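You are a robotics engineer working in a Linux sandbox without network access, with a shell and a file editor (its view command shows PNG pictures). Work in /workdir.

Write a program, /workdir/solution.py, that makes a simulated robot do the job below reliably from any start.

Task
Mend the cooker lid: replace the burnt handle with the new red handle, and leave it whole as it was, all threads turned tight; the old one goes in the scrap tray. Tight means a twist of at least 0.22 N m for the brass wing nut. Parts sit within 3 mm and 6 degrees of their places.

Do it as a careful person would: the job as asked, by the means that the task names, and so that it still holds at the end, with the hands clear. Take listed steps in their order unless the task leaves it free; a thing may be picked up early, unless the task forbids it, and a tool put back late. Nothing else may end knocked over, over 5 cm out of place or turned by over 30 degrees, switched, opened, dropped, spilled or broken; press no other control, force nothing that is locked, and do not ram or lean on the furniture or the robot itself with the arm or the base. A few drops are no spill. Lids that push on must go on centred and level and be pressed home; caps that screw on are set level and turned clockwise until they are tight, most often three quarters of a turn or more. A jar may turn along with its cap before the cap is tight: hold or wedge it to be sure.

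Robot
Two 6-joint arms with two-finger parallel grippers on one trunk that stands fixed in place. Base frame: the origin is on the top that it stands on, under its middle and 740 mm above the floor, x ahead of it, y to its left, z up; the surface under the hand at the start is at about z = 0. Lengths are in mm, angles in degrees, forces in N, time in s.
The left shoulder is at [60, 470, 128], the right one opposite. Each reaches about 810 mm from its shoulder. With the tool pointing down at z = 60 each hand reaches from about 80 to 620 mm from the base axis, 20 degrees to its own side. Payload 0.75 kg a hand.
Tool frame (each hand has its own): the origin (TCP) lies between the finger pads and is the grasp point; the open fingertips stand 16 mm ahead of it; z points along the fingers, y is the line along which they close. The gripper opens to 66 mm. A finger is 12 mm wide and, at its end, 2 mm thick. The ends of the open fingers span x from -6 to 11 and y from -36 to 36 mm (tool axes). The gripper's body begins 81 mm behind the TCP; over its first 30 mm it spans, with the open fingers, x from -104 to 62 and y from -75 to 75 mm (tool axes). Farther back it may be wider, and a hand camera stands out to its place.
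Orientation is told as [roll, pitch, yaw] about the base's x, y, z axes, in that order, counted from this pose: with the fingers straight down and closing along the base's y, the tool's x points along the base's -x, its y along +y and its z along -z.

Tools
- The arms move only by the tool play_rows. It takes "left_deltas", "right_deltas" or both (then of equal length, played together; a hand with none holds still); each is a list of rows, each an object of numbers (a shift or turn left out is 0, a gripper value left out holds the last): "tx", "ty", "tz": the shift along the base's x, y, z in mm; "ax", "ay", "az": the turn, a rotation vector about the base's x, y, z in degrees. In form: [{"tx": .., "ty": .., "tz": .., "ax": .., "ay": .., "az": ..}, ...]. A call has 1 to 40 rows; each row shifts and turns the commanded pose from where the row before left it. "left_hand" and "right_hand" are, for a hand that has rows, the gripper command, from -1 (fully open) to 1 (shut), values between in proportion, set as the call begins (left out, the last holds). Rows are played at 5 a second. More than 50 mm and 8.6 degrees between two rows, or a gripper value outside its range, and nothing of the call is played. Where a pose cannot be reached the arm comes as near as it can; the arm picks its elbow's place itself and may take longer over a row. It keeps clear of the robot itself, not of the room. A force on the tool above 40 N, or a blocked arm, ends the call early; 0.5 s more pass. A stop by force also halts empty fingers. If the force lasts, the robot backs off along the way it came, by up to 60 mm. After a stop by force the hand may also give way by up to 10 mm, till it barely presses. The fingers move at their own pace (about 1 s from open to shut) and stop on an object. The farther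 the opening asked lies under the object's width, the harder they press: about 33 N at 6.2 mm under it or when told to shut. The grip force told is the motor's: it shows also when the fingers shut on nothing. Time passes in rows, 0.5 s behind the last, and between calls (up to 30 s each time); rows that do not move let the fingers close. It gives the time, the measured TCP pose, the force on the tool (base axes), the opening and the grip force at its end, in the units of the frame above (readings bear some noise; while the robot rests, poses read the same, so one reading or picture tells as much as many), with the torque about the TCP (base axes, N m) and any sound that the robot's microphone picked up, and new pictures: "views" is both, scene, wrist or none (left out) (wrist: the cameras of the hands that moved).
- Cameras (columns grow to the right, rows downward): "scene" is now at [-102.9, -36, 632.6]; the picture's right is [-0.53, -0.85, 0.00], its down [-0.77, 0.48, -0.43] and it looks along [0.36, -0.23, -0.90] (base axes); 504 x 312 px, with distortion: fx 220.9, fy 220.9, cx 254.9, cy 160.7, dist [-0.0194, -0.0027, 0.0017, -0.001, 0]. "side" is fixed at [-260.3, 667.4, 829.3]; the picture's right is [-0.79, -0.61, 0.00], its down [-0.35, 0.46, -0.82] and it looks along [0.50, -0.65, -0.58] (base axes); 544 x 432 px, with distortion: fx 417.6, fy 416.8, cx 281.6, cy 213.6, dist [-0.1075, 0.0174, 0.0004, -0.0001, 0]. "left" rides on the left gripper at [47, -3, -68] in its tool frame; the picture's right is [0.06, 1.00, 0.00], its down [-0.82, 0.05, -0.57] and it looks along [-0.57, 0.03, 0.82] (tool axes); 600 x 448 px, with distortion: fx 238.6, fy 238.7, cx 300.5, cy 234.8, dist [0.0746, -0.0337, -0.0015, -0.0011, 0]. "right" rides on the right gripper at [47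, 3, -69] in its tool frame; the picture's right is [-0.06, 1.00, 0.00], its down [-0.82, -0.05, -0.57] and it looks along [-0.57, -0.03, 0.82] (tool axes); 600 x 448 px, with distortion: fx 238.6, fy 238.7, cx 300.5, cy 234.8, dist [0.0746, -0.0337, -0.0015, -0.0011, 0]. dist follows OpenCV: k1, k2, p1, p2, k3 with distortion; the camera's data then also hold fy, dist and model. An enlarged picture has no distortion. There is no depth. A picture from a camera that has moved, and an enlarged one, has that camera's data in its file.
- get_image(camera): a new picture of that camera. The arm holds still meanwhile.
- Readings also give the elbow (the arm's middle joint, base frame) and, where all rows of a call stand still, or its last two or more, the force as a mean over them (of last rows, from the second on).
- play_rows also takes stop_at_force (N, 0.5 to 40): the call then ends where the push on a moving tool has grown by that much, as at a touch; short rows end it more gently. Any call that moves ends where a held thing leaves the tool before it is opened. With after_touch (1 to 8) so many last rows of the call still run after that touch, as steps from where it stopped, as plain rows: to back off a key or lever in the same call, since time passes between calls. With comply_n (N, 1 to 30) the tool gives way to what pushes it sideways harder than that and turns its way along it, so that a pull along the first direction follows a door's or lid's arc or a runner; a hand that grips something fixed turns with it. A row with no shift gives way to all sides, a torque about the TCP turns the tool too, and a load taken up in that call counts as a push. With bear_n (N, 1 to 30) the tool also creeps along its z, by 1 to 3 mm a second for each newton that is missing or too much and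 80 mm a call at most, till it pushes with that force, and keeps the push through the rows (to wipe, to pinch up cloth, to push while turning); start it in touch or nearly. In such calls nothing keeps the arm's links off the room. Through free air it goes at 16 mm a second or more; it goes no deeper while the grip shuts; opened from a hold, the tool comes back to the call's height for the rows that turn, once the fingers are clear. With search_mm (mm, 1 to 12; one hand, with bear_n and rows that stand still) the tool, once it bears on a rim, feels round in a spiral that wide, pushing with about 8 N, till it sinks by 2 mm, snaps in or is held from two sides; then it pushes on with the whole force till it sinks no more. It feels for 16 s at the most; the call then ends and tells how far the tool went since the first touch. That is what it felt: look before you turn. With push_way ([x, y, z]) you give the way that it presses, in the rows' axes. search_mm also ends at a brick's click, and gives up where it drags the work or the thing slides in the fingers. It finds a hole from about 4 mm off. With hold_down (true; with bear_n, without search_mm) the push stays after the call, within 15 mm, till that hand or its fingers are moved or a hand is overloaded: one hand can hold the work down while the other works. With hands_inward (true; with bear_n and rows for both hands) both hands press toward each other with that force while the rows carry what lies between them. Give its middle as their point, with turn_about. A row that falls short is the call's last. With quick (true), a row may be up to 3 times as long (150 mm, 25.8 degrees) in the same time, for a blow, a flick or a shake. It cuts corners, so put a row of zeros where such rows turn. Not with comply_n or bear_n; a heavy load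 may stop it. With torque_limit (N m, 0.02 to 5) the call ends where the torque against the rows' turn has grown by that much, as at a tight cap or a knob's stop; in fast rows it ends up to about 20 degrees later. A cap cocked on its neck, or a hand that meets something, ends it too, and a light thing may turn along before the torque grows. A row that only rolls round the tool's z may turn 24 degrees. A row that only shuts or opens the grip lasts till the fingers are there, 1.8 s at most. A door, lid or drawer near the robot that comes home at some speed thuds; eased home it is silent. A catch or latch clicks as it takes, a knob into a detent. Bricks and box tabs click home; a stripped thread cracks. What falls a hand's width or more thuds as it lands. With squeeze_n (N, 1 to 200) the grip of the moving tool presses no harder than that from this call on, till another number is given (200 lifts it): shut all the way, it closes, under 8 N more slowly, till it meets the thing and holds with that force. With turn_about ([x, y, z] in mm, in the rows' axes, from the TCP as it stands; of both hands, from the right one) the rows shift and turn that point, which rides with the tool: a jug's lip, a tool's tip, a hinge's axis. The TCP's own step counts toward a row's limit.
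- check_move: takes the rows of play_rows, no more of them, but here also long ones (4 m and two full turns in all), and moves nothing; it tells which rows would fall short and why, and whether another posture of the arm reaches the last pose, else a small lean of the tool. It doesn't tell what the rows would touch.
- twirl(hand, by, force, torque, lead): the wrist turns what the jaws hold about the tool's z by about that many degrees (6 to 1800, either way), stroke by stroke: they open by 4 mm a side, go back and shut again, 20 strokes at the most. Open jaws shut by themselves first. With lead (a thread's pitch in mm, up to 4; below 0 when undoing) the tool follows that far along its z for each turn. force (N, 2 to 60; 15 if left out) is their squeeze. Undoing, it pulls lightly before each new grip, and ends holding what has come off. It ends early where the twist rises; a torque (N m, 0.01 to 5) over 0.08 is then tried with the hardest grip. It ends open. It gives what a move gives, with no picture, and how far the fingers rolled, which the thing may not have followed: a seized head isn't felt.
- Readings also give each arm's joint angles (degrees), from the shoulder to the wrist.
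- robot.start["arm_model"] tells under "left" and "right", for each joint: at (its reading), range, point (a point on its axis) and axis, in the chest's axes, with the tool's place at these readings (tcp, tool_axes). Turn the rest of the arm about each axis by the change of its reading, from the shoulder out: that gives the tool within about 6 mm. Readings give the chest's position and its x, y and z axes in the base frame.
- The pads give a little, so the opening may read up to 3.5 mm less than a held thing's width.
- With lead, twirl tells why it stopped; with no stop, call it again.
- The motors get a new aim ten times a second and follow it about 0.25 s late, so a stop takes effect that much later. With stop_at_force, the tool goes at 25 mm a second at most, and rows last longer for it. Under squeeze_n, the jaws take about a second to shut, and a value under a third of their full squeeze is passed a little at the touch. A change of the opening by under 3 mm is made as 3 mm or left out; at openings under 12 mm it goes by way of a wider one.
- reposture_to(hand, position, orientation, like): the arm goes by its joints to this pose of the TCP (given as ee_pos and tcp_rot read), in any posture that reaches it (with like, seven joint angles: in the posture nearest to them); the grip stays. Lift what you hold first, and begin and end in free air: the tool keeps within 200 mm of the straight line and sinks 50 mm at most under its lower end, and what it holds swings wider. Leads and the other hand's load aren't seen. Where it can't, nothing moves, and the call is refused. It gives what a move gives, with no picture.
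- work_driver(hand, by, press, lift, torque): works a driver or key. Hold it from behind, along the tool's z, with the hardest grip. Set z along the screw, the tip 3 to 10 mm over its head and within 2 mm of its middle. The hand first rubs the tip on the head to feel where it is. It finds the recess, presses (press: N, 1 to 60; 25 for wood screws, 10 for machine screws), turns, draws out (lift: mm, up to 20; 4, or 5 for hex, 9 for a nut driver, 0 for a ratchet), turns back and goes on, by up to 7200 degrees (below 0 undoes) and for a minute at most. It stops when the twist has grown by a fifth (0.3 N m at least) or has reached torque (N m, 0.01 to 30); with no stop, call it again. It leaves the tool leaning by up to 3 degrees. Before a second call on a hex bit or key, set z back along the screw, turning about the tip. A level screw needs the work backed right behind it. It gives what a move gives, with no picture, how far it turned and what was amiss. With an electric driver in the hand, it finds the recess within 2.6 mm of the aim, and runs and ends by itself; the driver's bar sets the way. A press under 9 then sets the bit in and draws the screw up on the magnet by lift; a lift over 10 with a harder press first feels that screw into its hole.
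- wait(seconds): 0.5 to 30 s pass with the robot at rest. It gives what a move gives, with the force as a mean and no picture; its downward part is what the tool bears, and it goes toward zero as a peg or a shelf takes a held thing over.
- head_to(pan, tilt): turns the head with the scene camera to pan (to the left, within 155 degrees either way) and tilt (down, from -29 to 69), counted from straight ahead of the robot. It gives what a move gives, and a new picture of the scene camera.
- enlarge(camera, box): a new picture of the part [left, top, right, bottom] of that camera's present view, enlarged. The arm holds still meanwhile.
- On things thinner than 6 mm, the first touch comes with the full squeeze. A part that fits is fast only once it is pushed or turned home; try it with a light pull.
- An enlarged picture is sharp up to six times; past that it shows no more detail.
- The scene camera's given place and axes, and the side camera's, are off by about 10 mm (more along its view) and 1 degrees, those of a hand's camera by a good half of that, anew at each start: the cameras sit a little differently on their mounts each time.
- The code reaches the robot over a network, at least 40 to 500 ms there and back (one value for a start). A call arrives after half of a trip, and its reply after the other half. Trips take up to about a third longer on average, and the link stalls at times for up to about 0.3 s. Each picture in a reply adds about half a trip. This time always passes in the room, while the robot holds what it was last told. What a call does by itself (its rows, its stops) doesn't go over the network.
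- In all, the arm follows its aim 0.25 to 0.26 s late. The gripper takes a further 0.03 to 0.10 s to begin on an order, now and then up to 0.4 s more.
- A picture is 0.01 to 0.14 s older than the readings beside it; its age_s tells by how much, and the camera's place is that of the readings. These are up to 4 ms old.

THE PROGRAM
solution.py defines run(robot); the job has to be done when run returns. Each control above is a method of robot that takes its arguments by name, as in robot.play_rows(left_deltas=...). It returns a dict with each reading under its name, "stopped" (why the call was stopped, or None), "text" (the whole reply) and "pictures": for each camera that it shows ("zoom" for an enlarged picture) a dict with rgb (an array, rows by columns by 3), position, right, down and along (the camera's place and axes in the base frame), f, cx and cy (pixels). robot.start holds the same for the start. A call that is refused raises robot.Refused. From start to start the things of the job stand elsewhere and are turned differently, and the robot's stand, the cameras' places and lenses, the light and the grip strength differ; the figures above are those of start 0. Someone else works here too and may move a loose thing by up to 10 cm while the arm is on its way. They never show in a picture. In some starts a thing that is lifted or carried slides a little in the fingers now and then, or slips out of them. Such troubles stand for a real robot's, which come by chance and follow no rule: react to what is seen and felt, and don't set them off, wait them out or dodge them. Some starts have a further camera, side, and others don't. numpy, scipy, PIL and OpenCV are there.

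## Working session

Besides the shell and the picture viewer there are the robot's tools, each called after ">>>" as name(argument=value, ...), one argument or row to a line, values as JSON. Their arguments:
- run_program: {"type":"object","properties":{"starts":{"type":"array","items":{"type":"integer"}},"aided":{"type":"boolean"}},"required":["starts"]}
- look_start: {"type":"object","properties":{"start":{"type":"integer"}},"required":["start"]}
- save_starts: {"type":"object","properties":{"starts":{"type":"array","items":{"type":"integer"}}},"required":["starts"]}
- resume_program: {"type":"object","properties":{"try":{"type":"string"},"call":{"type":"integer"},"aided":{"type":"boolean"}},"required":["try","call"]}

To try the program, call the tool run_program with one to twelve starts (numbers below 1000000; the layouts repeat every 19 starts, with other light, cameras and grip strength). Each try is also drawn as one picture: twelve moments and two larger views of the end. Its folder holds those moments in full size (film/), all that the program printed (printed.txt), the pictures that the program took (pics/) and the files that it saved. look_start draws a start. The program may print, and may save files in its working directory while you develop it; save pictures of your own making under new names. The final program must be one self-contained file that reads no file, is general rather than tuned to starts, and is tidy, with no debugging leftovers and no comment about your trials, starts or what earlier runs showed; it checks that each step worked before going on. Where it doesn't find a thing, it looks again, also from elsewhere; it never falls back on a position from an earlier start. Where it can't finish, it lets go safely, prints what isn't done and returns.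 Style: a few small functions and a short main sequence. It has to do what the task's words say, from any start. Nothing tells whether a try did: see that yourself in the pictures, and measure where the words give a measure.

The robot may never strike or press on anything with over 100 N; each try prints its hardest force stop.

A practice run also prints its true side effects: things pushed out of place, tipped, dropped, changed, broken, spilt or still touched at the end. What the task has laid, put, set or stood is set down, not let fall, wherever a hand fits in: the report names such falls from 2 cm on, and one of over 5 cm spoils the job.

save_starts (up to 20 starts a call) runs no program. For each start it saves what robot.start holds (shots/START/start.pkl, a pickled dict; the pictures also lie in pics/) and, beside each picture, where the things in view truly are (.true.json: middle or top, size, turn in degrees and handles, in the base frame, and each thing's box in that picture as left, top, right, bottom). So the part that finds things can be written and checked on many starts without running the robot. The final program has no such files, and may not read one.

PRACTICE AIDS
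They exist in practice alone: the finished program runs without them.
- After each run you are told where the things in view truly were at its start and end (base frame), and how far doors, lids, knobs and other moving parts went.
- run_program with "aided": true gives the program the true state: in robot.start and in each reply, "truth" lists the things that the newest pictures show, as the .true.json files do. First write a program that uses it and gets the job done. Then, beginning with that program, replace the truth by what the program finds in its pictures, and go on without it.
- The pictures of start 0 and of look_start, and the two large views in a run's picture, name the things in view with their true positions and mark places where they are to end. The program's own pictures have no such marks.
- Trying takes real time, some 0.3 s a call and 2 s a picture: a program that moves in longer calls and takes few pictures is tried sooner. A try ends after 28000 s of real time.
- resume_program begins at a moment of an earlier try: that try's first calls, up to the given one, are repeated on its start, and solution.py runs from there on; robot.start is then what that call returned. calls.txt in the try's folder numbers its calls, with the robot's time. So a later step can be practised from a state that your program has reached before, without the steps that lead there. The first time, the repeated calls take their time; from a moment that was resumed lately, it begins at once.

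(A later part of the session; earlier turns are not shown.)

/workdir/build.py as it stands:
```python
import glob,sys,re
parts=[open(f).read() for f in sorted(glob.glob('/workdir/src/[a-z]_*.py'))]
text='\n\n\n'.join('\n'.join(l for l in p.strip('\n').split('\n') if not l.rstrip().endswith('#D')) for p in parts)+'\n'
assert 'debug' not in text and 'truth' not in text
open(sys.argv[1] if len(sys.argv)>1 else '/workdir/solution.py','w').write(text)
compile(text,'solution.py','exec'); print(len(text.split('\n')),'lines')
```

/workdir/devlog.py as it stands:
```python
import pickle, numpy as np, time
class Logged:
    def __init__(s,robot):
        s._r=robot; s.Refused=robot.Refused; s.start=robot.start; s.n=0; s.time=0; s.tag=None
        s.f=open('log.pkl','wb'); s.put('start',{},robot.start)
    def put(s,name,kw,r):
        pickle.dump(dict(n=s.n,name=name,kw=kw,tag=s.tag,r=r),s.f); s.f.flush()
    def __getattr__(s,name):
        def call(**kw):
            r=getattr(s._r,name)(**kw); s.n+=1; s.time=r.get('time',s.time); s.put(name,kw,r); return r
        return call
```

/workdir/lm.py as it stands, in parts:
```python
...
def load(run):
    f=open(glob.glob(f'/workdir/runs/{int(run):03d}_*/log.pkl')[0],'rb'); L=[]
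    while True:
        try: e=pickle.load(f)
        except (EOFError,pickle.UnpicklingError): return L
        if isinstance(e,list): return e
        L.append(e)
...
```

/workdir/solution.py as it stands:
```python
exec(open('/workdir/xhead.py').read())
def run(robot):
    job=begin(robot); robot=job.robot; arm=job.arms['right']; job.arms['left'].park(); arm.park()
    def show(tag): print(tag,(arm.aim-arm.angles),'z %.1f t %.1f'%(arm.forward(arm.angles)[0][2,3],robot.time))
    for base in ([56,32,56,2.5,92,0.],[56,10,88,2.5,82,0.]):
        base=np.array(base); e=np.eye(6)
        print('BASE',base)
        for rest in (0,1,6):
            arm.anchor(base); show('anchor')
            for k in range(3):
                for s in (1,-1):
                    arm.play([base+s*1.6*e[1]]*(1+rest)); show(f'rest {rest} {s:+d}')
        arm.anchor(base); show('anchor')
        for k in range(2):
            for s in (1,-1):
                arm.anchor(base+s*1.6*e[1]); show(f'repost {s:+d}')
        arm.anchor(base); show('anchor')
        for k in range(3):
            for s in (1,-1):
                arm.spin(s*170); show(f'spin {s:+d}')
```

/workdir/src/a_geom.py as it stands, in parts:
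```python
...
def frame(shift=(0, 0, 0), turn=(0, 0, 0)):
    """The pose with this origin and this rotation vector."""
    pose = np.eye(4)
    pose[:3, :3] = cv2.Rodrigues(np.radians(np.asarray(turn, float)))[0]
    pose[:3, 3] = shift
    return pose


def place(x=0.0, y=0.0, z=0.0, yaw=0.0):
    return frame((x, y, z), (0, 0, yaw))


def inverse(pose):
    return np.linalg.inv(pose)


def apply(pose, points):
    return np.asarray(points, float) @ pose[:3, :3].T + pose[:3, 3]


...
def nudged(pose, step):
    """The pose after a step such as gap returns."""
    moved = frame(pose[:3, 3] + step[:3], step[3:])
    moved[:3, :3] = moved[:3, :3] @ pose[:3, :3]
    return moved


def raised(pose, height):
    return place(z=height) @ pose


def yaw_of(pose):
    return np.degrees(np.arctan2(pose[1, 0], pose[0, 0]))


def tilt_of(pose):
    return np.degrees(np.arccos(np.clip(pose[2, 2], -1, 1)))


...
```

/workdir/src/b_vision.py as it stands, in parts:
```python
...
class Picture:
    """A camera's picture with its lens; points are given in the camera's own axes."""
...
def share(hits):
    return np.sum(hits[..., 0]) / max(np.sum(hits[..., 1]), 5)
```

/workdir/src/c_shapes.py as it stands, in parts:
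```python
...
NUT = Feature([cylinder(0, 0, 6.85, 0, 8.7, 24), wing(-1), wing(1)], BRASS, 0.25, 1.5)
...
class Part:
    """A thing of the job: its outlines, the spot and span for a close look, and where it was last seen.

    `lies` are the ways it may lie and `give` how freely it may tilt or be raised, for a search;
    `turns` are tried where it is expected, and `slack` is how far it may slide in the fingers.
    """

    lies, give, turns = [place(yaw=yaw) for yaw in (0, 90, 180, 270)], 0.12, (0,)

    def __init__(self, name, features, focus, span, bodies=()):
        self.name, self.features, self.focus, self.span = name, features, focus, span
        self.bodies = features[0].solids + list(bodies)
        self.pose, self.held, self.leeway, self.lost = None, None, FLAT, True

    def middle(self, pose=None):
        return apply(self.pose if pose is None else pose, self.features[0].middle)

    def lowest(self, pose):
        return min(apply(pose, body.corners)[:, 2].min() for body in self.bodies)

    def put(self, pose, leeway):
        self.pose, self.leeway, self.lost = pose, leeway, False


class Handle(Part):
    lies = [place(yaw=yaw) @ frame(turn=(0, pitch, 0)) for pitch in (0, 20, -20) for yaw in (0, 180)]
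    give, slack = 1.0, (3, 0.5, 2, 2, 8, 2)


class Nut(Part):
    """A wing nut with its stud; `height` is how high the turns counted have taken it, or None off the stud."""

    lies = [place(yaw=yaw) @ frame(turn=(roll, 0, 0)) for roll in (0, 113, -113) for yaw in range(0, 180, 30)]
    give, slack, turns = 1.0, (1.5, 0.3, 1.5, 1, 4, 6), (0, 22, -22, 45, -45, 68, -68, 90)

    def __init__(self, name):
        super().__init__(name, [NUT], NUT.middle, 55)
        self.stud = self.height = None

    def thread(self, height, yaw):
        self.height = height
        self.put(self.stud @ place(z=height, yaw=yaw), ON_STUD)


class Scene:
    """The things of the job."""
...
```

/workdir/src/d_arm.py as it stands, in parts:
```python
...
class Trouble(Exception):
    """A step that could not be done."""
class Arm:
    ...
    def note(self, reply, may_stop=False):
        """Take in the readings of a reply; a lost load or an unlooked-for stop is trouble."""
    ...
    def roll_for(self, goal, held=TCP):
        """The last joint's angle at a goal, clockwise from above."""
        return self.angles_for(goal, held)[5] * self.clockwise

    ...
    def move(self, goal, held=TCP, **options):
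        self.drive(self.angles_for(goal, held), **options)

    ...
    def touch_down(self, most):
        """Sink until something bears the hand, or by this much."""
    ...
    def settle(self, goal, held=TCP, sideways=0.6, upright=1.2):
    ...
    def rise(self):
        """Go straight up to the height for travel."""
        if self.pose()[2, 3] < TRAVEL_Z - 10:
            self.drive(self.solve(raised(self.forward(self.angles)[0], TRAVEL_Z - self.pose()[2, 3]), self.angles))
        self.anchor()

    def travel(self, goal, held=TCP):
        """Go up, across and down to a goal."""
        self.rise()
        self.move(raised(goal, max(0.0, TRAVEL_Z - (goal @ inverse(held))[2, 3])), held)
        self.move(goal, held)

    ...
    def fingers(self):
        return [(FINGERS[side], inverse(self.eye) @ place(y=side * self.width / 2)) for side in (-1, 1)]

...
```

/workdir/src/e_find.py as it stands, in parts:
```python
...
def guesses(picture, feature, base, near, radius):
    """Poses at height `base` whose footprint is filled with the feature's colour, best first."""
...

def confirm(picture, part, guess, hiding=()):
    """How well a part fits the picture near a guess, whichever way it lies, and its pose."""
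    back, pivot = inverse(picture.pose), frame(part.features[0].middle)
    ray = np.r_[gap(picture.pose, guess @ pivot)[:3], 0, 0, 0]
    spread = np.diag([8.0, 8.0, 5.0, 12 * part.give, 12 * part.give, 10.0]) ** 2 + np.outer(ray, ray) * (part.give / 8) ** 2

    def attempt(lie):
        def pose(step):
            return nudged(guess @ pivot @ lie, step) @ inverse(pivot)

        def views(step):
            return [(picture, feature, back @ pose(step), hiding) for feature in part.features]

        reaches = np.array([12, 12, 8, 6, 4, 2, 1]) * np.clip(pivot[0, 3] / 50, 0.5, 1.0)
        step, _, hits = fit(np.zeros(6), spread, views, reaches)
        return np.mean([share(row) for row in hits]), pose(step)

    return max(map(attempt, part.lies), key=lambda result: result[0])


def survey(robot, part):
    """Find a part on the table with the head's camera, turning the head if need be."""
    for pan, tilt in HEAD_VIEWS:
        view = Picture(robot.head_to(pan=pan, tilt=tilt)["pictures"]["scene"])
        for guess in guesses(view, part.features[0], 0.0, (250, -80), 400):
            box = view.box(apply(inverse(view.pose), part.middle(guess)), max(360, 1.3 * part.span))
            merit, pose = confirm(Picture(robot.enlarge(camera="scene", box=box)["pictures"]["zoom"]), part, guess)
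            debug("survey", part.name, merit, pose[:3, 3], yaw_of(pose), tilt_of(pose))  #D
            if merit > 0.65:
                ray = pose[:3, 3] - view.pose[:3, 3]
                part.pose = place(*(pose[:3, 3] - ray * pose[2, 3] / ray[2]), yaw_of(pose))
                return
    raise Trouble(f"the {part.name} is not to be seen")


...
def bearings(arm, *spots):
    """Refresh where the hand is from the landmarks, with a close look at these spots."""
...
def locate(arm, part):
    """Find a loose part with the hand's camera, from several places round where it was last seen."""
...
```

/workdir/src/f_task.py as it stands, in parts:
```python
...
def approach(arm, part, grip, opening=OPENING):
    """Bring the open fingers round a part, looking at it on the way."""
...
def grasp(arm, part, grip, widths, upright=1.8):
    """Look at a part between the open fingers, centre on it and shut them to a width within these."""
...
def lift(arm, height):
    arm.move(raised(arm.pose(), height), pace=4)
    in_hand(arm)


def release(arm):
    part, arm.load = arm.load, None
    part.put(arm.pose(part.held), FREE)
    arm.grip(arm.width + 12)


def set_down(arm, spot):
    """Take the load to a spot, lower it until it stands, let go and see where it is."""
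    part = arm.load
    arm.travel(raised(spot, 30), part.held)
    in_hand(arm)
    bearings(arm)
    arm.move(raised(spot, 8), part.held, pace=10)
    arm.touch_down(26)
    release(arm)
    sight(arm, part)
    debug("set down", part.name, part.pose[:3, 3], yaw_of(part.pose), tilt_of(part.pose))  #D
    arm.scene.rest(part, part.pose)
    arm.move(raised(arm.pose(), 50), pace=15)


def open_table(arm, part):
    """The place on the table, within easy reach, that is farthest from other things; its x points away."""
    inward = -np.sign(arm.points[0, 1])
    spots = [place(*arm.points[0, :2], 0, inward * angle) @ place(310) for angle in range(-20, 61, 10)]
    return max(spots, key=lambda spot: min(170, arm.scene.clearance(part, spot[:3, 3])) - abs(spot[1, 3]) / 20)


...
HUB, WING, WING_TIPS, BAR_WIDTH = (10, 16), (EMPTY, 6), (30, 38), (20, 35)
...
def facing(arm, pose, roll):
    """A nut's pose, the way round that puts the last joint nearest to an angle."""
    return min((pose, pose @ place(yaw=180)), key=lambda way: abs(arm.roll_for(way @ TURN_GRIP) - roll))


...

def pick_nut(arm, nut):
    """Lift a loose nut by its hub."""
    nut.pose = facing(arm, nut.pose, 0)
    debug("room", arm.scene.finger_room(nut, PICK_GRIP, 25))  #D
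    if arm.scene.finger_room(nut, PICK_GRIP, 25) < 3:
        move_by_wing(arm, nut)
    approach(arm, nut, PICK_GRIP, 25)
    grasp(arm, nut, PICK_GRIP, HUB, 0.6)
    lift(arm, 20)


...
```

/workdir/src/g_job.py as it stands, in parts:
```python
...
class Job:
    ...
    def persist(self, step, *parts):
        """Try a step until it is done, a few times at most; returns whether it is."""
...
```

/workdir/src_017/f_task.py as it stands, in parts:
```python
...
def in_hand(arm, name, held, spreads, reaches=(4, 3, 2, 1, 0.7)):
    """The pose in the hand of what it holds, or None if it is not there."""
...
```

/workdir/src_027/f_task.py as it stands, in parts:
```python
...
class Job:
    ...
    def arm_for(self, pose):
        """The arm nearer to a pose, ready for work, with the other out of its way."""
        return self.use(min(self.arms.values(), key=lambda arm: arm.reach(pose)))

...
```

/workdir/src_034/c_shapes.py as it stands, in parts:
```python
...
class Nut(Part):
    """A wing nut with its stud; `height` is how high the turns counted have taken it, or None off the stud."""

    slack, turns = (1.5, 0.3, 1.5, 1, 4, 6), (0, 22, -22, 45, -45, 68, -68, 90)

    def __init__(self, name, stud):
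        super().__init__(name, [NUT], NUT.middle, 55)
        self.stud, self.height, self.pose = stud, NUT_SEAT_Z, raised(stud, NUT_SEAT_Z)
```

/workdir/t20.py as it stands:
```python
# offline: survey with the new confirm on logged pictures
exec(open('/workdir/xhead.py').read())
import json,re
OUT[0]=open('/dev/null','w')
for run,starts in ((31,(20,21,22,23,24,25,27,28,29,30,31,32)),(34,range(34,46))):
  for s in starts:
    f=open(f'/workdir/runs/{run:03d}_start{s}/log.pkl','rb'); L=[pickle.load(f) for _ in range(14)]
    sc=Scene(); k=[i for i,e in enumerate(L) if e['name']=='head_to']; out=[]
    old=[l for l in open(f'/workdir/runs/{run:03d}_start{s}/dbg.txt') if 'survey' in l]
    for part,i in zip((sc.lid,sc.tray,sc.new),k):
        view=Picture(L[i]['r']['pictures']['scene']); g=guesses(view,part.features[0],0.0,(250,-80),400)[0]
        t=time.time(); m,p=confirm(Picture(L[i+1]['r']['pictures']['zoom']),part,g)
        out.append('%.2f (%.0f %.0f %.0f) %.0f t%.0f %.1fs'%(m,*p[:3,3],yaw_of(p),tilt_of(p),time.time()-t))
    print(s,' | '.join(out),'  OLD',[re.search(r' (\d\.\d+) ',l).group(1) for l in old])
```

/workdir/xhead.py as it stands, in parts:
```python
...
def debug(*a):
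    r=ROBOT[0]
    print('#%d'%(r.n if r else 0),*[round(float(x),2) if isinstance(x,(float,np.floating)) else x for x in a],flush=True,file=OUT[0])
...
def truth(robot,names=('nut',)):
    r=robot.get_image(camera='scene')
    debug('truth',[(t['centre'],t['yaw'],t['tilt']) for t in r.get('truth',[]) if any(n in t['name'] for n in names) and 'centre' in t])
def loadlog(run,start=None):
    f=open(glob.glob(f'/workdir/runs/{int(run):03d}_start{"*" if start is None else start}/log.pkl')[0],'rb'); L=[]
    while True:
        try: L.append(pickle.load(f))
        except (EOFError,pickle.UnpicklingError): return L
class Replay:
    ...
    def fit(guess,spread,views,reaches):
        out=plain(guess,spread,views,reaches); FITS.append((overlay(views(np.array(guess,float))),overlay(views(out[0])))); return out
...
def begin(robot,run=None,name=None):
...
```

```bash
cd /workdir; python3 - <<'E'
def sub(path, a, b, n=1):
    s=open(path).read(); assert s.count(a)>=1,(path,a); open(path,'w').write(s.replace(a,b,n))
p='src/c_shapes.py'
sub(p,'''    `lies` are the ways it may lie and `give` how freely it may tilt or be raised, for a search;
    `turns` are tried where it is expected, and `slack` is how far it may slide in the fingers.
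''','''    A search tries it in all its `lies`; where it is expected, its `turns` are tried.
    `slack` is how far it may slide in the fingers.
''')
sub(p,'lies, give, turns = [place(yaw=yaw) for yaw in (0, 90, 180, 270)], 0.12, (0,)','lies, turns = [place(yaw=yaw) for yaw in (0, 90, 180, 270)], (0,)')
sub(p,'for pitch in (0, 20, -20) for yaw in (0, 180)]','for pitch in (0, 8, -8, 25, -25) for yaw in (0, 180)]')
sub(p,'give, slack = 1.0, (3, 0.5, 2, 2, 8, 2)','slack = (3, 0.5, 2, 2, 8, 2)')
sub(p,'for roll in (0, 113, -113)','for roll in (0, 5, 113, -113)')
sub(p,'give, slack, turns = 1.0, (1.5','slack, turns = (1.5')
s=open('src/e_find.py').read()
a=s.index('def confirm('); b=s.index('def survey(')
s=s[:a]+'''def confirm(picture, part, guess, hiding=()):
    """How well a part fits the picture near a guess, and its pose; lying flat is held to be likelier."""
    back, pivot = inverse(picture.pose), frame(part.features[0].middle)
    ray = np.r_[gap(picture.pose, guess @ pivot)[:3], 0, 0, 0]
    reaches = np.array([12, 12, 8, 6, 4, 2, 1]) * np.clip(part.features[0].half[0] / 50, 0.5, 1.0)

    def attempt(lie):
        def pose(step):
            return nudged(guess @ pivot @ lie, step) @ inverse(pivot)

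        def views(step):
            return [(picture, feature, back @ pose(step), hiding) for feature in part.features]

        tilt = 12.0 if tilt_of(lie) > 1 else 1.5
        spread = np.diag([8.0, 8.0, 5.0, tilt, tilt, 10.0]) ** 2 + np.outer(ray, ray) / 64
        step, _, hits = fit(np.zeros(6), spread, views, reaches)
        return np.mean([share(row) for row in hits]) - tilt / 150, pose(step)

    return max(map(attempt, part.lies), key=lambda result: result[0])


'''+s[b:]
open('src/e_find.py','w').write(s)
E
python3 t20.py | cut -c1-125
cat > t21.py <<'E'
# offline: nut guesses in wide views of run 34
exec(open('/workdir/xhead.py').read())
L=loadlog(34,40); sc=Scene()
class R: start=L[0]['r']
arm=Arm(R,'left',sc); st=pickle.load(open('runs/034_start40/state_5.pkl','rb')) ; arm.__dict__.update(st['arms']['left'])
arm.errors=np.array([0.8,-0.13,0.27,-2.59,-0.09,-0.97,8.32,-6.91,-1.57])
arm.note(L[592]['r']); view=Picture(L[593]['r']['pictures']['left']); view.pose=arm.pose(arm.eye)
for base in (0.,45.):
    t=time.time(); G=guesses(view,NUT,base,(428,235),260); print(time.time()-t)
    for g in G:
        t=time.time(); m,p=confirm(view,sc.nuts[0],g,arm.fingers()); print(g[:3,3],yaw_of(g),m,p[:3,3],yaw_of(p),tilt_of(p),time.time()-t)
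E
python3 t21.py
```

```text
20 0.96 (352 -68 4) -90 t1 0.1s | 0.99 (360 -359 -7) 164 t1 0.1s | 0.89 (215 -187 0) -179 t1 0.4s   OLD ['0.97', '1.0', '0.9'
21 0.97 (337 73 -6) -89 t1 0.1s | 0.99 (342 -214 -20) 120 t1 0.1s | 0.99 (121 -188 -10) 109 t1 0.4s   OLD ['0.98', '1.0', '1.
22 0.97 (252 42 -6) -91 t1 0.1s | 0.96 (343 -231 -18) 77 t2 0.1s | 0.99 (14 -103 -13) -38 t1 0.4s   OLD ['0.98', '0.97', '0.9
23 0.96 (298 113 -5) -91 t0 0.1s | 0.95 (347 -198 -13) 94 t1 0.1s | 0.97 (94 -152 -4) -134 t1 0.4s   OLD ['0.97', '0.96', '0.
24 0.97 (301 3 -12) -91 t1 0.1s | 0.97 (411 -338 -13) 67 t3 0.1s | 0.99 (104 -155 -14) -59 t3 0.4s   OLD ['0.97', '0.96', '1.
25 0.96 (269 181 -4) -90 t1 0.1s | 0.94 (174 -212 -6) 20 t3 0.1s | 0.99 (251 30 -4) -133 t1 0.4s   OLD ['0.97', '0.95', '1.0'
27 0.96 (311 121 -14) -89 t1 0.1s | 0.97 (471 -199 -22) 106 t1 0.1s | 0.93 (81 -197 -19) -0 t1 0.4s   OLD ['0.97', '0.94', '0
28 0.96 (244 35 22) -90 t1 0.1s | 0.90 (362 -209 10) 92 t1 0.1s | 0.99 (148 -252 19) 133 t1 0.4s   OLD ['0.97', '0.9', '0.99'
29 0.96 (302 76 -4) -90 t0 0.1s | 0.96 (370 -259 -16) 94 t1 0.1s | 0.99 (187 -236 -18) 110 t2 0.4s   OLD ['0.97', '0.96', '0.
30 0.94 (367 180 6) -91 t1 0.1s | 0.98 (478 -165 -2) 116 t1 0.1s | 0.97 (235 -187 0) 135 t3 0.4s   OLD ['0.95', '0.99', '0.98
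31 0.96 (351 -9 -14) -89 t1 0.1s | 0.90 (466 -307 -27) -85 t2 0.1s | 0.99 (157 -240 -23) 126 t1 0.4s   OLD ['0.97', '0.86', '
32 0.96 (310 69 8) -90 t1 0.1s | 0.86 (459 -282 -3) 90 t1 0.1s | 0.97 (138 -252 2) 5 t1 0.4s   OLD ['0.97', '0.87', '0.98']
34 0.96 (351 -4 17) -89 t0 0.1s | 0.89 (349 -282 2) 96 t2 0.1s | 0.94 (129 -148 9) -100 t1 0.4s   OLD ['0.97', '0.9', '0.97']
35 0.96 (360 20 10) -90 t0 0.1s | 0.90 (311 -295 -0) 96 t0 0.1s | 0.98 (184 -245 1) 110 t1 0.4s   OLD ['0.97', '0.91', '0.98'
36 0.96 (301 80 4) -89 t1 0.1s | 0.99 (456 -231 1) 78 t3 0.1s | 0.99 (189 -293 4) 54 t1 0.4s   OLD ['0.97', '1.0', '1.0']
37 0.96 (350 176 -7) -90 t1 0.1s | 0.91 (423 -79 -14) 124 t2 0.1s | 0.94 (189 -111 -7) -87 t1 0.4s   OLD ['0.97', '0.92', '0.
38 0.96 (243 -90 -10) -90 t2 0.1s | 0.99 (332 -431 -15) 99 t2 0.1s | 0.96 (15 -100 -12) -56 t2 0.4s   OLD ['0.98', '1.0', '0.
39 0.96 (350 -83 -4) -90 t0 0.1s | 0.94 (356 -374 -17) 164 t1 0.1s | 0.93 (213 -201 -8) -180 t1 0.4s   OLD ['0.97', '0.93', '
40 0.96 (359 72 -7) -90 t1 0.1s | 0.99 (360 -215 -18) 120 t1 0.1s | 0.96 (140 -187 -12) 108 t1 0.4s   OLD ['0.97', '0.99', '0
41 0.97 (268 28 -23) -89 t1 0.1s | 0.98 (364 -243 -31) 78 t2 0.1s | -0.01 (149 -215 0) 145 t0 0.1s   OLD ['0.98', '0.38', '0.
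42 0.96 (312 118 2) -91 t1 0.1s | 0.95 (357 -193 -4) 94 t1 0.1s | 0.97 (105 -146 1) -134 t1 0.4s   OLD ['0.97', '0.94', '0.98
43 0.96 (294 14 -12) -90 t2 0.1s | 0.98 (411 -325 -10) 68 t3 0.1s | 0.99 (99 -147 -10) -57 t2 0.4s   OLD ['0.97', '0.99', '1.
44 0.95 (252 170 -2) -90 t1 0.1s | 0.91 (153 -222 -4) 19 t3 0.1s | 0.99 (233 18 -2) -133 t1 0.4s   OLD ['0.96', '0.94', '1.0'
45 0.96 (356 170 -12) -90 t1 0.1s | 0.97 (488 -100 -11) 81 t2 0.1s | 0.97 (109 -84 -13) 55 t1 0.4s   OLD ['0.97', '0.98', '0.
0.30871152877807617
[454.8 207.8   0. ] 155.0 0.9393670886075949 [446.62 206.49  12.87] 149.71000471063533 0.250696653751815 0.4366261959075928
[378.3  38.3   0. ] 115.0 0.8933333333333334 [359.06  72.23  65.93] 98.36920027236718 1.2809194418005234 0.434523344039917
0.26430606842041016
[429.3 198.8  45. ] 155.0 0.9393670886075949 [446.02 206.3   13.98] 149.84817550443788 0.31767961454942545 0.4462618827819824
[363.3  62.3  45. ] 90.0 0.9366666666666666 [359.06  72.02  65.8 ] 97.58842792926606 0.13165111179199396 0.43419694900512695
```

```bash
cd /workdir; echo "exec(open('/workdir/xhead.py').read())" > solution.py; python3 build.py /tmp/sol_check.py; python3 -m pyflakes /tmp/sol_check.py 2>&1 | head
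```

```text
1214 lines
python3.13: No module named pyflakes
```

>>> run_program(
  starts=[29,34,38,40],
  aided=true,
)

```text
start 29: the program ran to its end; ended at 1632 s after 854 calls; force stops 0; side effects: none; picture: runs/036_start29/film.png
truly, at the start (base frame, mm): red handle middle [153.0, -161.0, 8.0], turned 110.0 degrees; brass wing nut middle [300.0, 75.0, 76.0], turned -90.0 degrees; brass wing nut middle [300.0, 15.0, 76.0], turned -90.0 degrees; burnt handle middle [300.0, -2.0, 58.0], turned -90.0 degrees; scrap top [359.0, -256.0, 4.0], turned -86.0 degrees; leaflet middle [538.0, 41.0, 133.0], turned -90.0 degrees; scrap tray middle [359.0, -256.0, 15.0], turned -86.0 degrees
truly, at the end (base frame, mm): red handle middle [300.0, -3.0, 58.0], turned -90.0 degrees; brass wing nut middle [300.0, 75.0, 76.0], turned 86.0 degrees; brass wing nut middle [300.0, 15.0, 76.0], turned 79.0 degrees; burnt handle middle [358.0, -254.0, 12.0], turned -85.0 degrees; scrap top [359.0, -256.0, 4.0], turned -86.0 degrees; scrap tray middle [359.0, -256.0, 15.0], turned -86.0 degrees

start 34: the program ran to its end; ended at 1346 s after 850 calls; force stops 0; side effects: none; picture: runs/036_start34/film.png
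truly, at the start (base frame, mm): red handle middle [109.0, -238.0, 8.0], turned -101.0 degrees; brass wing nut middle [350.0, -25.0, 76.0], turned -90.0 degrees; brass wing nut middle [350.0, -85.0, 76.0], turned -90.0 degrees; burnt handle middle [350.0, -102.0, 58.0], turned -90.0 degrees; scrap top [335.0, -297.0, 4.0], turned 96.0 degrees; scrap tray middle [335.0, -297.0, 15.0], turned 96.0 degrees; leaflet middle [636.0, 135.0, 133.0], turned -87.0 degrees
truly, at the end (base frame, mm): red handle middle [350.0, -102.0, 58.0], turned -90.0 degrees; brass wing nut middle [350.0, -25.0, 76.0], turned 20.0 degrees; brass wing nut middle [350.0, -85.0, 76.0], turned -172.0 degrees; burnt handle middle [335.0, -308.0, 12.0], turned -85.0 degrees; scrap top [335.0, -297.0, 4.0], turned 96.0 degrees; scrap tray middle [335.0, -297.0, 15.0], turned 96.0 degrees

start 38: the program ran to its end; ended at 1346 s after 832 calls; force stops 0; side effects: none; picture: runs/036_start38/film.png
truly, at the start (base frame, mm): red handle middle [64.0, -147.0, 8.0], turned -57.0 degrees; brass wing nut middle [250.0, -75.0, 76.0], turned -90.0 degrees; brass wing nut middle [250.0, -135.0, 76.0], turned -90.0 degrees; burnt handle middle [250.0, -152.0, 58.0], turned -90.0 degrees; scrap top [331.0, -407.0, 4.0], turned -81.0 degrees; scrap tray middle [331.0, -407.0, 15.0], turned -81.0 degrees
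truly, at the end (base frame, mm): red handle middle [250.0, -152.0, 58.0], turned -90.0 degrees; brass wing nut middle [250.0, -75.0, 76.0], turned -144.0 degrees; brass wing nut middle [250.0, -135.0, 76.0], turned -156.0 degrees; burnt handle middle [329.0, -408.0, 12.0], turned -81.0 degrees; scrap top [331.0, -407.0, 4.0], turned -81.0 degrees; scrap tray middle [331.0, -407.0, 15.0], turned -81.0 degrees

start 40: the program ran to its end; ended at 1403 s after 904 calls; force stops 0; side effects: none; picture: runs/036_start40/film.png
truly, at the start (base frame, mm): red handle middle [104.0, -109.0, 8.0], turned 108.0 degrees; brass wing nut middle [350.0, 75.0, 76.0], turned -90.0 degrees; brass wing nut middle [350.0, 15.0, 76.0], turned -90.0 degrees; burnt handle middle [350.0, -2.0, 58.0], turned -90.0 degrees; scrap top [342.0, -208.0, 4.0], turned 120.0 degrees; scrap tray middle [342.0, -208.0, 15.0], turned 120.0 degrees; leaflet middle [632.0, 61.0, 133.0], turned -96.0 degrees
truly, at the end (base frame, mm): red handle middle [349.0, -1.0, 58.0], turned -90.0 degrees; brass wing nut middle [350.0, 75.0, 76.0], turned 86.0 degrees; brass wing nut middle [350.0, 15.0, 76.0], turned 89.0 degrees; burnt handle middle [342.0, -208.0, 12.0], turned -60.0 degrees; scrap top [342.0, -208.0, 4.0], turned 120.0 degrees; scrap tray middle [342.0, -208.0, 15.0], turned 120.0 degrees
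```

```bash
cd /workdir; grep -h "KEPT" runs/036_start40/dbg.txt runs/036_start38/dbg.txt | cut -c1-60; grep -h "tight\|in tray\|seated\|room\|holes\|sight scrap" runs/036_start*/dbg.txt | cut -c1-210; python3 - <<'E'
def sub(path, a, b, n=1):
    s=open(path).read(); assert s.count(a)>=1,(path,a); open(path,'w').write(s.replace(a,b,n))
p='src/f_task.py'
sub(p,'''def set_down(arm, spot):
    """Take the load to a spot, lower it until it stands, let go and see where it is."""
    part = arm.load
    arm.travel(raised(spot, 30), part.held)
    in_hand(arm)
    bearings(arm)
    arm.move(raised(spot, 8), part.held, pace=10)
    arm.touch_down(26)
    release(arm)
    sight''','''def lower(arm, spot):
    """Take the load to a spot, lower it until it is borne and let go."""
    arm.travel(raised(spot, 30), arm.load.held)
    in_hand(arm)
    bearings(arm)
    arm.move(raised(spot, 8), arm.load.held, pace=10)
    arm.touch_down(26)
    release(arm)


def set_down(arm, spot):
    """Put the load on a spot and see that it is there."""
    part = arm.load
    lower(arm, spot)
    sight''')
sub(p,'''def pick_nut(arm, nut):
    """Lift a loose nut by its hub."""
''','''def under_tips(nut):
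    """For a nut on its side: the level frame on the ground between its wing tips, with x toward its foot."""
    heading = np.degrees(np.arctan2(-nut.pose[1, 2], -nut.pose[0, 2]))
    return place(*apply(nut.pose, (0, 0, 12.4))[:2], nut.lowest(nut.pose), heading)


def pick_by_tips(arm, nut, lean):
    """Lift a nut that lies on its side, with the hand leaning toward its foot; returns its pose as it lay."""
    ways = [frame(turn=(0, lean, 0)) @ place(yaw=yaw) @ DOWN @ place(-3.4 - lean / 7, 0, -16) for yaw in (180, 0)]
    if lean or abs(arm.roll_for(under_tips(nut) @ ways[0])) < 100:
        ways.reverse()
    grip = inverse(nut.pose) @ under_tips(nut) @ ways[1]
    approach(arm, nut, grip)
    grasp(arm, nut, grip, WING_TIPS, 1.0)
    lift(arm, 24)
    return inverse(under_tips(nut)) @ nut.pose


def stand_up(arm, nut):
    """Take a nut that lies on its side to the open table, and there tip it over until it falls on its foot."""
    lie = pick_by_tips(arm, nut, 0)
    spot = open_table(arm, nut) @ place(yaw=np.sign(arm.points[0, 1]) * 90)
    set_down(arm, spot @ lie)
    tipped = frame(turn=(0, 86, 0)) @ pick_by_tips(arm, nut, -35)
    lower(arm, under_tips(nut) @ raised(tipped, -nut.lowest(tipped)))
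    locate(arm, nut)
    if tilt_of(nut.pose) > 30:
        raise Trouble(f"the {nut.name} has not come upright")


def pick_nut(arm, nut):
    """Lift a loose nut by its hub."""
    if tilt_of(nut.pose) > 60:
        stand_up(arm, nut)
''')
E
cat > inj.py <<'E'
# dev: drop or misplace things with the arm, then let the job's own steps recover
def drop_nut(job,nut,xyz,yaw=0,tilt=0,tell=True):
    arm=job.arm_for(nut); was=nut.pose; pick_nut(arm,nut)
    goal=job.scene.lid.pose@place(*xyz)
    goal=facing(arm,goal@place(yaw=yaw),0)@frame(turn=(0,tilt,0))
    arm.travel(goal,nut.held); arm.settle(goal,nut.held,1.5,3); release(arm); arm.grip(40); job.robot.wait(seconds=1); arm.rise()
    nut.lost=True
    if not tell: nut.put(was,FLAT)
    truth(job.robot)
def park_again(job,nut):
    ok=job.persist(job.take_off,nut); truth(job.robot); print('reparked',ok,'call',job.robot.n)
E
cat > solution.py <<'E'
exec(open('/workdir/xhead.py').read()); exec(open('/workdir/inj.py').read())
def run(robot):
    job=begin(robot,'036_start40','5'); nut=job.scene.nuts[0]
    for xyz,yaw,tilt in (((-45+82,82,17),-45,0),((-45-60,100,17),10,0),((-45-100,-85,40),20,40),((0,50,75),0,0)):
        debug('INJECT',xyz)
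        drop_nut(job,nut,xyz,yaw,tilt,tell=xyz[2]>20)
        park_again(job,nut)
E
```

```text
#10 KEPT 1 call 10 t 10.9
#209 KEPT 2 call 209 t 329.7
#401 KEPT 3 call 401 t 644.2
#470 KEPT 4 call 470 t 725.2
#541 KEPT 5 call 541 t 815.2
#727 KEPT 6 call 727 t 1113.7
#898 KEPT 7 call 898 t 1396.4
#10 KEPT 1 call 10 t 9.7
#189 KEPT 2 call 189 t 320.2
#371 KEPT 3 call 371 t 634.1
#425 KEPT 4 call 425 t 696.3
#493 KEPT 5 call 493 t 775.9
#658 KEPT 6 call 658 t 1055.5
#826 KEPT 7 call 826 t 1339.2
#393 sight scrap tray 0 hand moved [ 1.57 -0.61  4.07] thing [ 2.49 -2.56 -0.   -0.   -0.   -0.44] [[159, 165], [9, 11], [0, 0], [0, 0], [0, 0], [0, 0], [0, 0]]
#420 sight scrap tray 0 hand moved [-2.42 -0.6   0.02] thing [-4.56  0.94 -0.   -0.    0.    0.28] [[62, 62], [41, 57], [17, 18], [0, 0], [8, 14], [0, 0], [14, 14]]
#439 in tray [95.94 17.21 16.  ]
#494 holes [ 0.31  0.35 18.28 60.3   0.23 19.46]
#507 seated [ 0.36 -0.26 -0.12  0.2  -0.14 -0.29]
#511 room 4.3
#666 tight 66.08 66.4 -93.55
#668 room 4.3
#846 tight 66.07 66.82 79.3
#384 sight scrap tray 0 hand moved [-0.15 -1.66  3.86] thing [-0.33 -2.59 -0.    0.    0.    0.03] [[145, 152], [24, 24], [0, 0], [0, 0], [0, 0], [14, 14], [0, 0]]
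#414 sight scrap tray 0 hand moved [-0.25 -0.54  0.54] thing [-0.82 -0.1  -0.   -0.   -0.    0.15] [[52, 53], [36, 50], [18, 18], [8, 14], [2, 6], [0, 0], [0, 0]]
#434 in tray [102.34  17.14  16.  ]
#490 holes [ 0.29 -1.08 17.97 60.27 -1.35 19.48]
#501 seated [ 0.16  0.33 -0.17  0.21 -0.04 -0.09]
#502 room 4.3
#678 tight 66.08 66.58 21.56
#680 room 4.3
#842 tight 66.07 66.23 8.61
#381 sight scrap tray 0 hand moved [-0.17 -0.2  -0.01] thing [-0.33 -1.   -0.   -0.   -0.    0.12] [[144, 152], [9, 24], [0, 0], [0, 0], [0, 0], [0, 0], [0, 14]]
#407 sight scrap tray 0 hand moved [-0.87 -4.23 -0.96] thing [-1.28 -6.63 -0.    0.    0.   -0.2 ] [[49, 52], [52, 65], [16, 18], [0, 14], [1, 14], [0, 0], [14, 14]]
#425 in tray [96.66 17.82 16.  ]
#481 holes [ 0.09  0.23 17.86 60.06  0.07 19.65]
#492 seated [-0.27 -0.03  0.01  0.29 -0.2  -0.09]
#493 room 4.3
#656 tight 66.09 66.86 36.23
#658 room 4.3
#824 tight 66.08 66.03 24.02
#426 sight scrap tray 0 hand moved [0.63 1.26 5.33] thing [ 0.6  -3.52 -0.    0.   -0.   -0.32] [[163, 180], [50, 51], [0, 0], [0, 0], [0, 0], [14, 14], [14, 14]]
#451 sight scrap tray 0 hand moved [-2.06 -0.57 -2.9 ] thing [-0.16 -0.09 -0.   -0.   -0.    0.02] [[63, 64], [41, 43], [0, 0], [0, 0], [0, 0], [0, 0], [28, 28]]
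#470 in tray [94.73 16.34 16.  ]
#529 holes [ 1.09  0.09 16.71 61.08  0.05 17.79]
#540 seated [-0.63  0.77  0.02  0.15  0.06 -0.09]
#544 room 4.3
#725 tight 66.07 66.54 -94.04
#727 room 4.3
#896 tight 66.08 66.67 -90.62
```

```bash
cd /workdir; cat solution.py; echo ------; cat xhead.py; echo ------; cat inj.py; wc -l src/*
```

```text
exec(open('/workdir/xhead.py').read()); exec(open('/workdir/inj.py').read())
def run(robot):
    job=begin(robot,'036_start40','5'); nut=job.scene.nuts[0]
    for xyz,yaw,tilt in (((-45+82,82,17),-45,0),((-45-60,100,17),10,0),((-45-100,-85,40),20,40),((0,50,75),0,0)):
        debug('INJECT',xyz)
        drop_nut(job,nut,xyz,yaw,tilt,tell=xyz[2]>20)
        park_again(job,nut)
------
import sys,glob,pickle,os,time; sys.path.insert(0,'/workdir')
import numpy as np
np.set_printoptions(precision=2,suppress=True,linewidth=200)
ROBOT=[None]; OUT=[open('dbg.txt','w') if '/runs/' in os.getcwd() else sys.stdout]
def debug(*a):
    r=ROBOT[0]
    print('#%d'%(r.n if r else 0),*[round(float(x),2) if isinstance(x,(float,np.floating)) else x for x in a],flush=True,file=OUT[0])
for f in sorted(glob.glob('/workdir/src/[a-z]_*.py')): exec(compile(open(f).read(),f,'exec'),globals())
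from devlog import Logged
def tool(point,yaw): return place(*point,yaw)@DOWN
def truth(robot,names=('nut',)):
    r=robot.get_image(camera='scene')
    debug('truth',[(t['centre'],t['yaw'],t['tilt']) for t in r.get('truth',[]) if any(n in t['name'] for n in names) and 'centre' in t])
def loadlog(run,start=None):
    f=open(glob.glob(f'/workdir/runs/{int(run):03d}_start{"*" if start is None else start}/log.pkl')[0],'rb'); L=[]
    while True:
        try: L.append(pickle.load(f))
        except (EOFError,pickle.UnpicklingError): return L
class Replay:
    Refused=RuntimeError
    def __init__(s,L,n=0): s.L=L; s.start=L[0]['r']; s.n=n
    def __getattr__(s,name):
        def call(**kw):
            s.n+=1; e=s.L[s.n]; assert e['name']==name,(s.n,name,e['name']); return e['r']
        return call
def overlay(views,reach=1.5,gamma=0.7):
    ims={}
    for v in views:
        p=v[0]; im=ims.setdefault(id(p),np.ascontiguousarray((255*(p.rgb/255)**gamma).astype(np.uint8)))
        pts,px,nm,good=match(*v,reach); at=p.pixels(apply(v[2],pts)) if len(pts) else []
        for x,y,g in zip(at,px,good): cv2.circle(im,(int(round(x[0])),int(round(x[1]))),1,(0,255,0) if g and size(x-y)<1.5 else (255,0,255),-1)
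    return list(ims.values())
FITS=[]
def spy():
    global fit
    plain=fit
    def fit(guess,spread,views,reaches):
        out=plain(guess,spread,views,reaches); FITS.append((overlay(views(np.array(guess,float))),overlay(views(out[0])))); return out
from lm import montage
def parts_of(job):
    c=job.scene; return dict(lid=c.lid,tray=c.tray,old=c.old,new=c.new,a=c.nuts[0],b=c.nuts[1])
LEE=dict(FLAT=FLAT,FREE=FREE,FIXED=FIXED,ON_STUD=ON_STUD)
def keep(job,name):
    P=parts_of(job)
    st=dict(parts={k:{a:v for a,v in p.__dict__.items() if a not in('name','features','focus','span','turns','bodies')} for k,p in P.items()})
    st['arms']={s:{k:getattr(a,k) for k in a.__dict__ if k not in('robot','view','load','landmarks','scene')} for s,a in job.arms.items()}
    st['load']={s:[k for k,p in P.items() if p is a.load] for s,a in job.arms.items()}
    st['locked']={s:bool(a.landmarks) for s,a in job.arms.items()}
    st['active']=job.active and job.active.side; st['start']=START[0]; st['n']=job.robot.n
    pickle.dump(st,open(f'state_{name}.pkl','wb')); debug('KEPT',name,'call',job.robot.n,'t',job.robot.time)
START=[None]; FIRST=[0]; RESUME=[None]
def restore(robot,run,name):
    st=pickle.load(open(f'/workdir/runs/{run}/state_{name}.pkl','rb'))
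    robot.start=START[0]=st['start']; job=Job(robot); robot.n=st['n']
    P=parts_of(job)
    for k,d in st['parts'].items():
        P[k].__dict__.update(d); P[k].leeway=[v for v in LEE.values() if v==P[k].leeway][0]
    for s,a in job.arms.items():
        a.__dict__.update(st['arms'][s]); a.load=P[st['load'][s][0]] if st['load'][s] else None
        if st['locked'][s]: a.landmarks=[(f,P['lid'].pose) for f in P['lid'].features+SCREWS]
    job.active=st['active'] and job.arms[st['active']]
    return job
def begin(robot,run=None,name=None):
    robot=ROBOT[0]=Logged(robot)
    if RESUME[0]: run,name=RESUME[0]; FIRST[0]=int(name) if name.isdigit() else 0
    if run is None: START[0]=robot.start; return Job(robot)
    job=restore(robot,run,name)
    r=robot.wait(seconds=0.5)
    for a in job.arms.values(): a.note(r)
    return job
------
# dev: drop or misplace things with the arm, then let the job's own steps recover
def drop_nut(job,nut,xyz,yaw=0,tilt=0,tell=True):
    arm=job.arm_for(nut); was=nut.pose; pick_nut(arm,nut)
    goal=job.scene.lid.pose@place(*xyz)
    goal=facing(arm,goal@place(yaw=yaw),0)@frame(turn=(0,tilt,0))
    arm.travel(goal,nut.held); arm.settle(goal,nut.held,1.5,3); release(arm); arm.grip(40); job.robot.wait(seconds=1); arm.rise()
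    nut.lost=True
    if not tell: nut.put(was,FLAT)
    truth(job.robot)
def park_again(job,nut):
    ok=job.persist(job.take_off,nut); truth(job.robot); print('reparked',ok,'call',job.robot.n)
   64 src/a_geom.py
  163 src/b_vision.py
  131 src/c_shapes.py
  274 src/d_arm.py
  168 src/e_find.py
  347 src/f_task.py
  124 src/g_job.py
 1271 total
```

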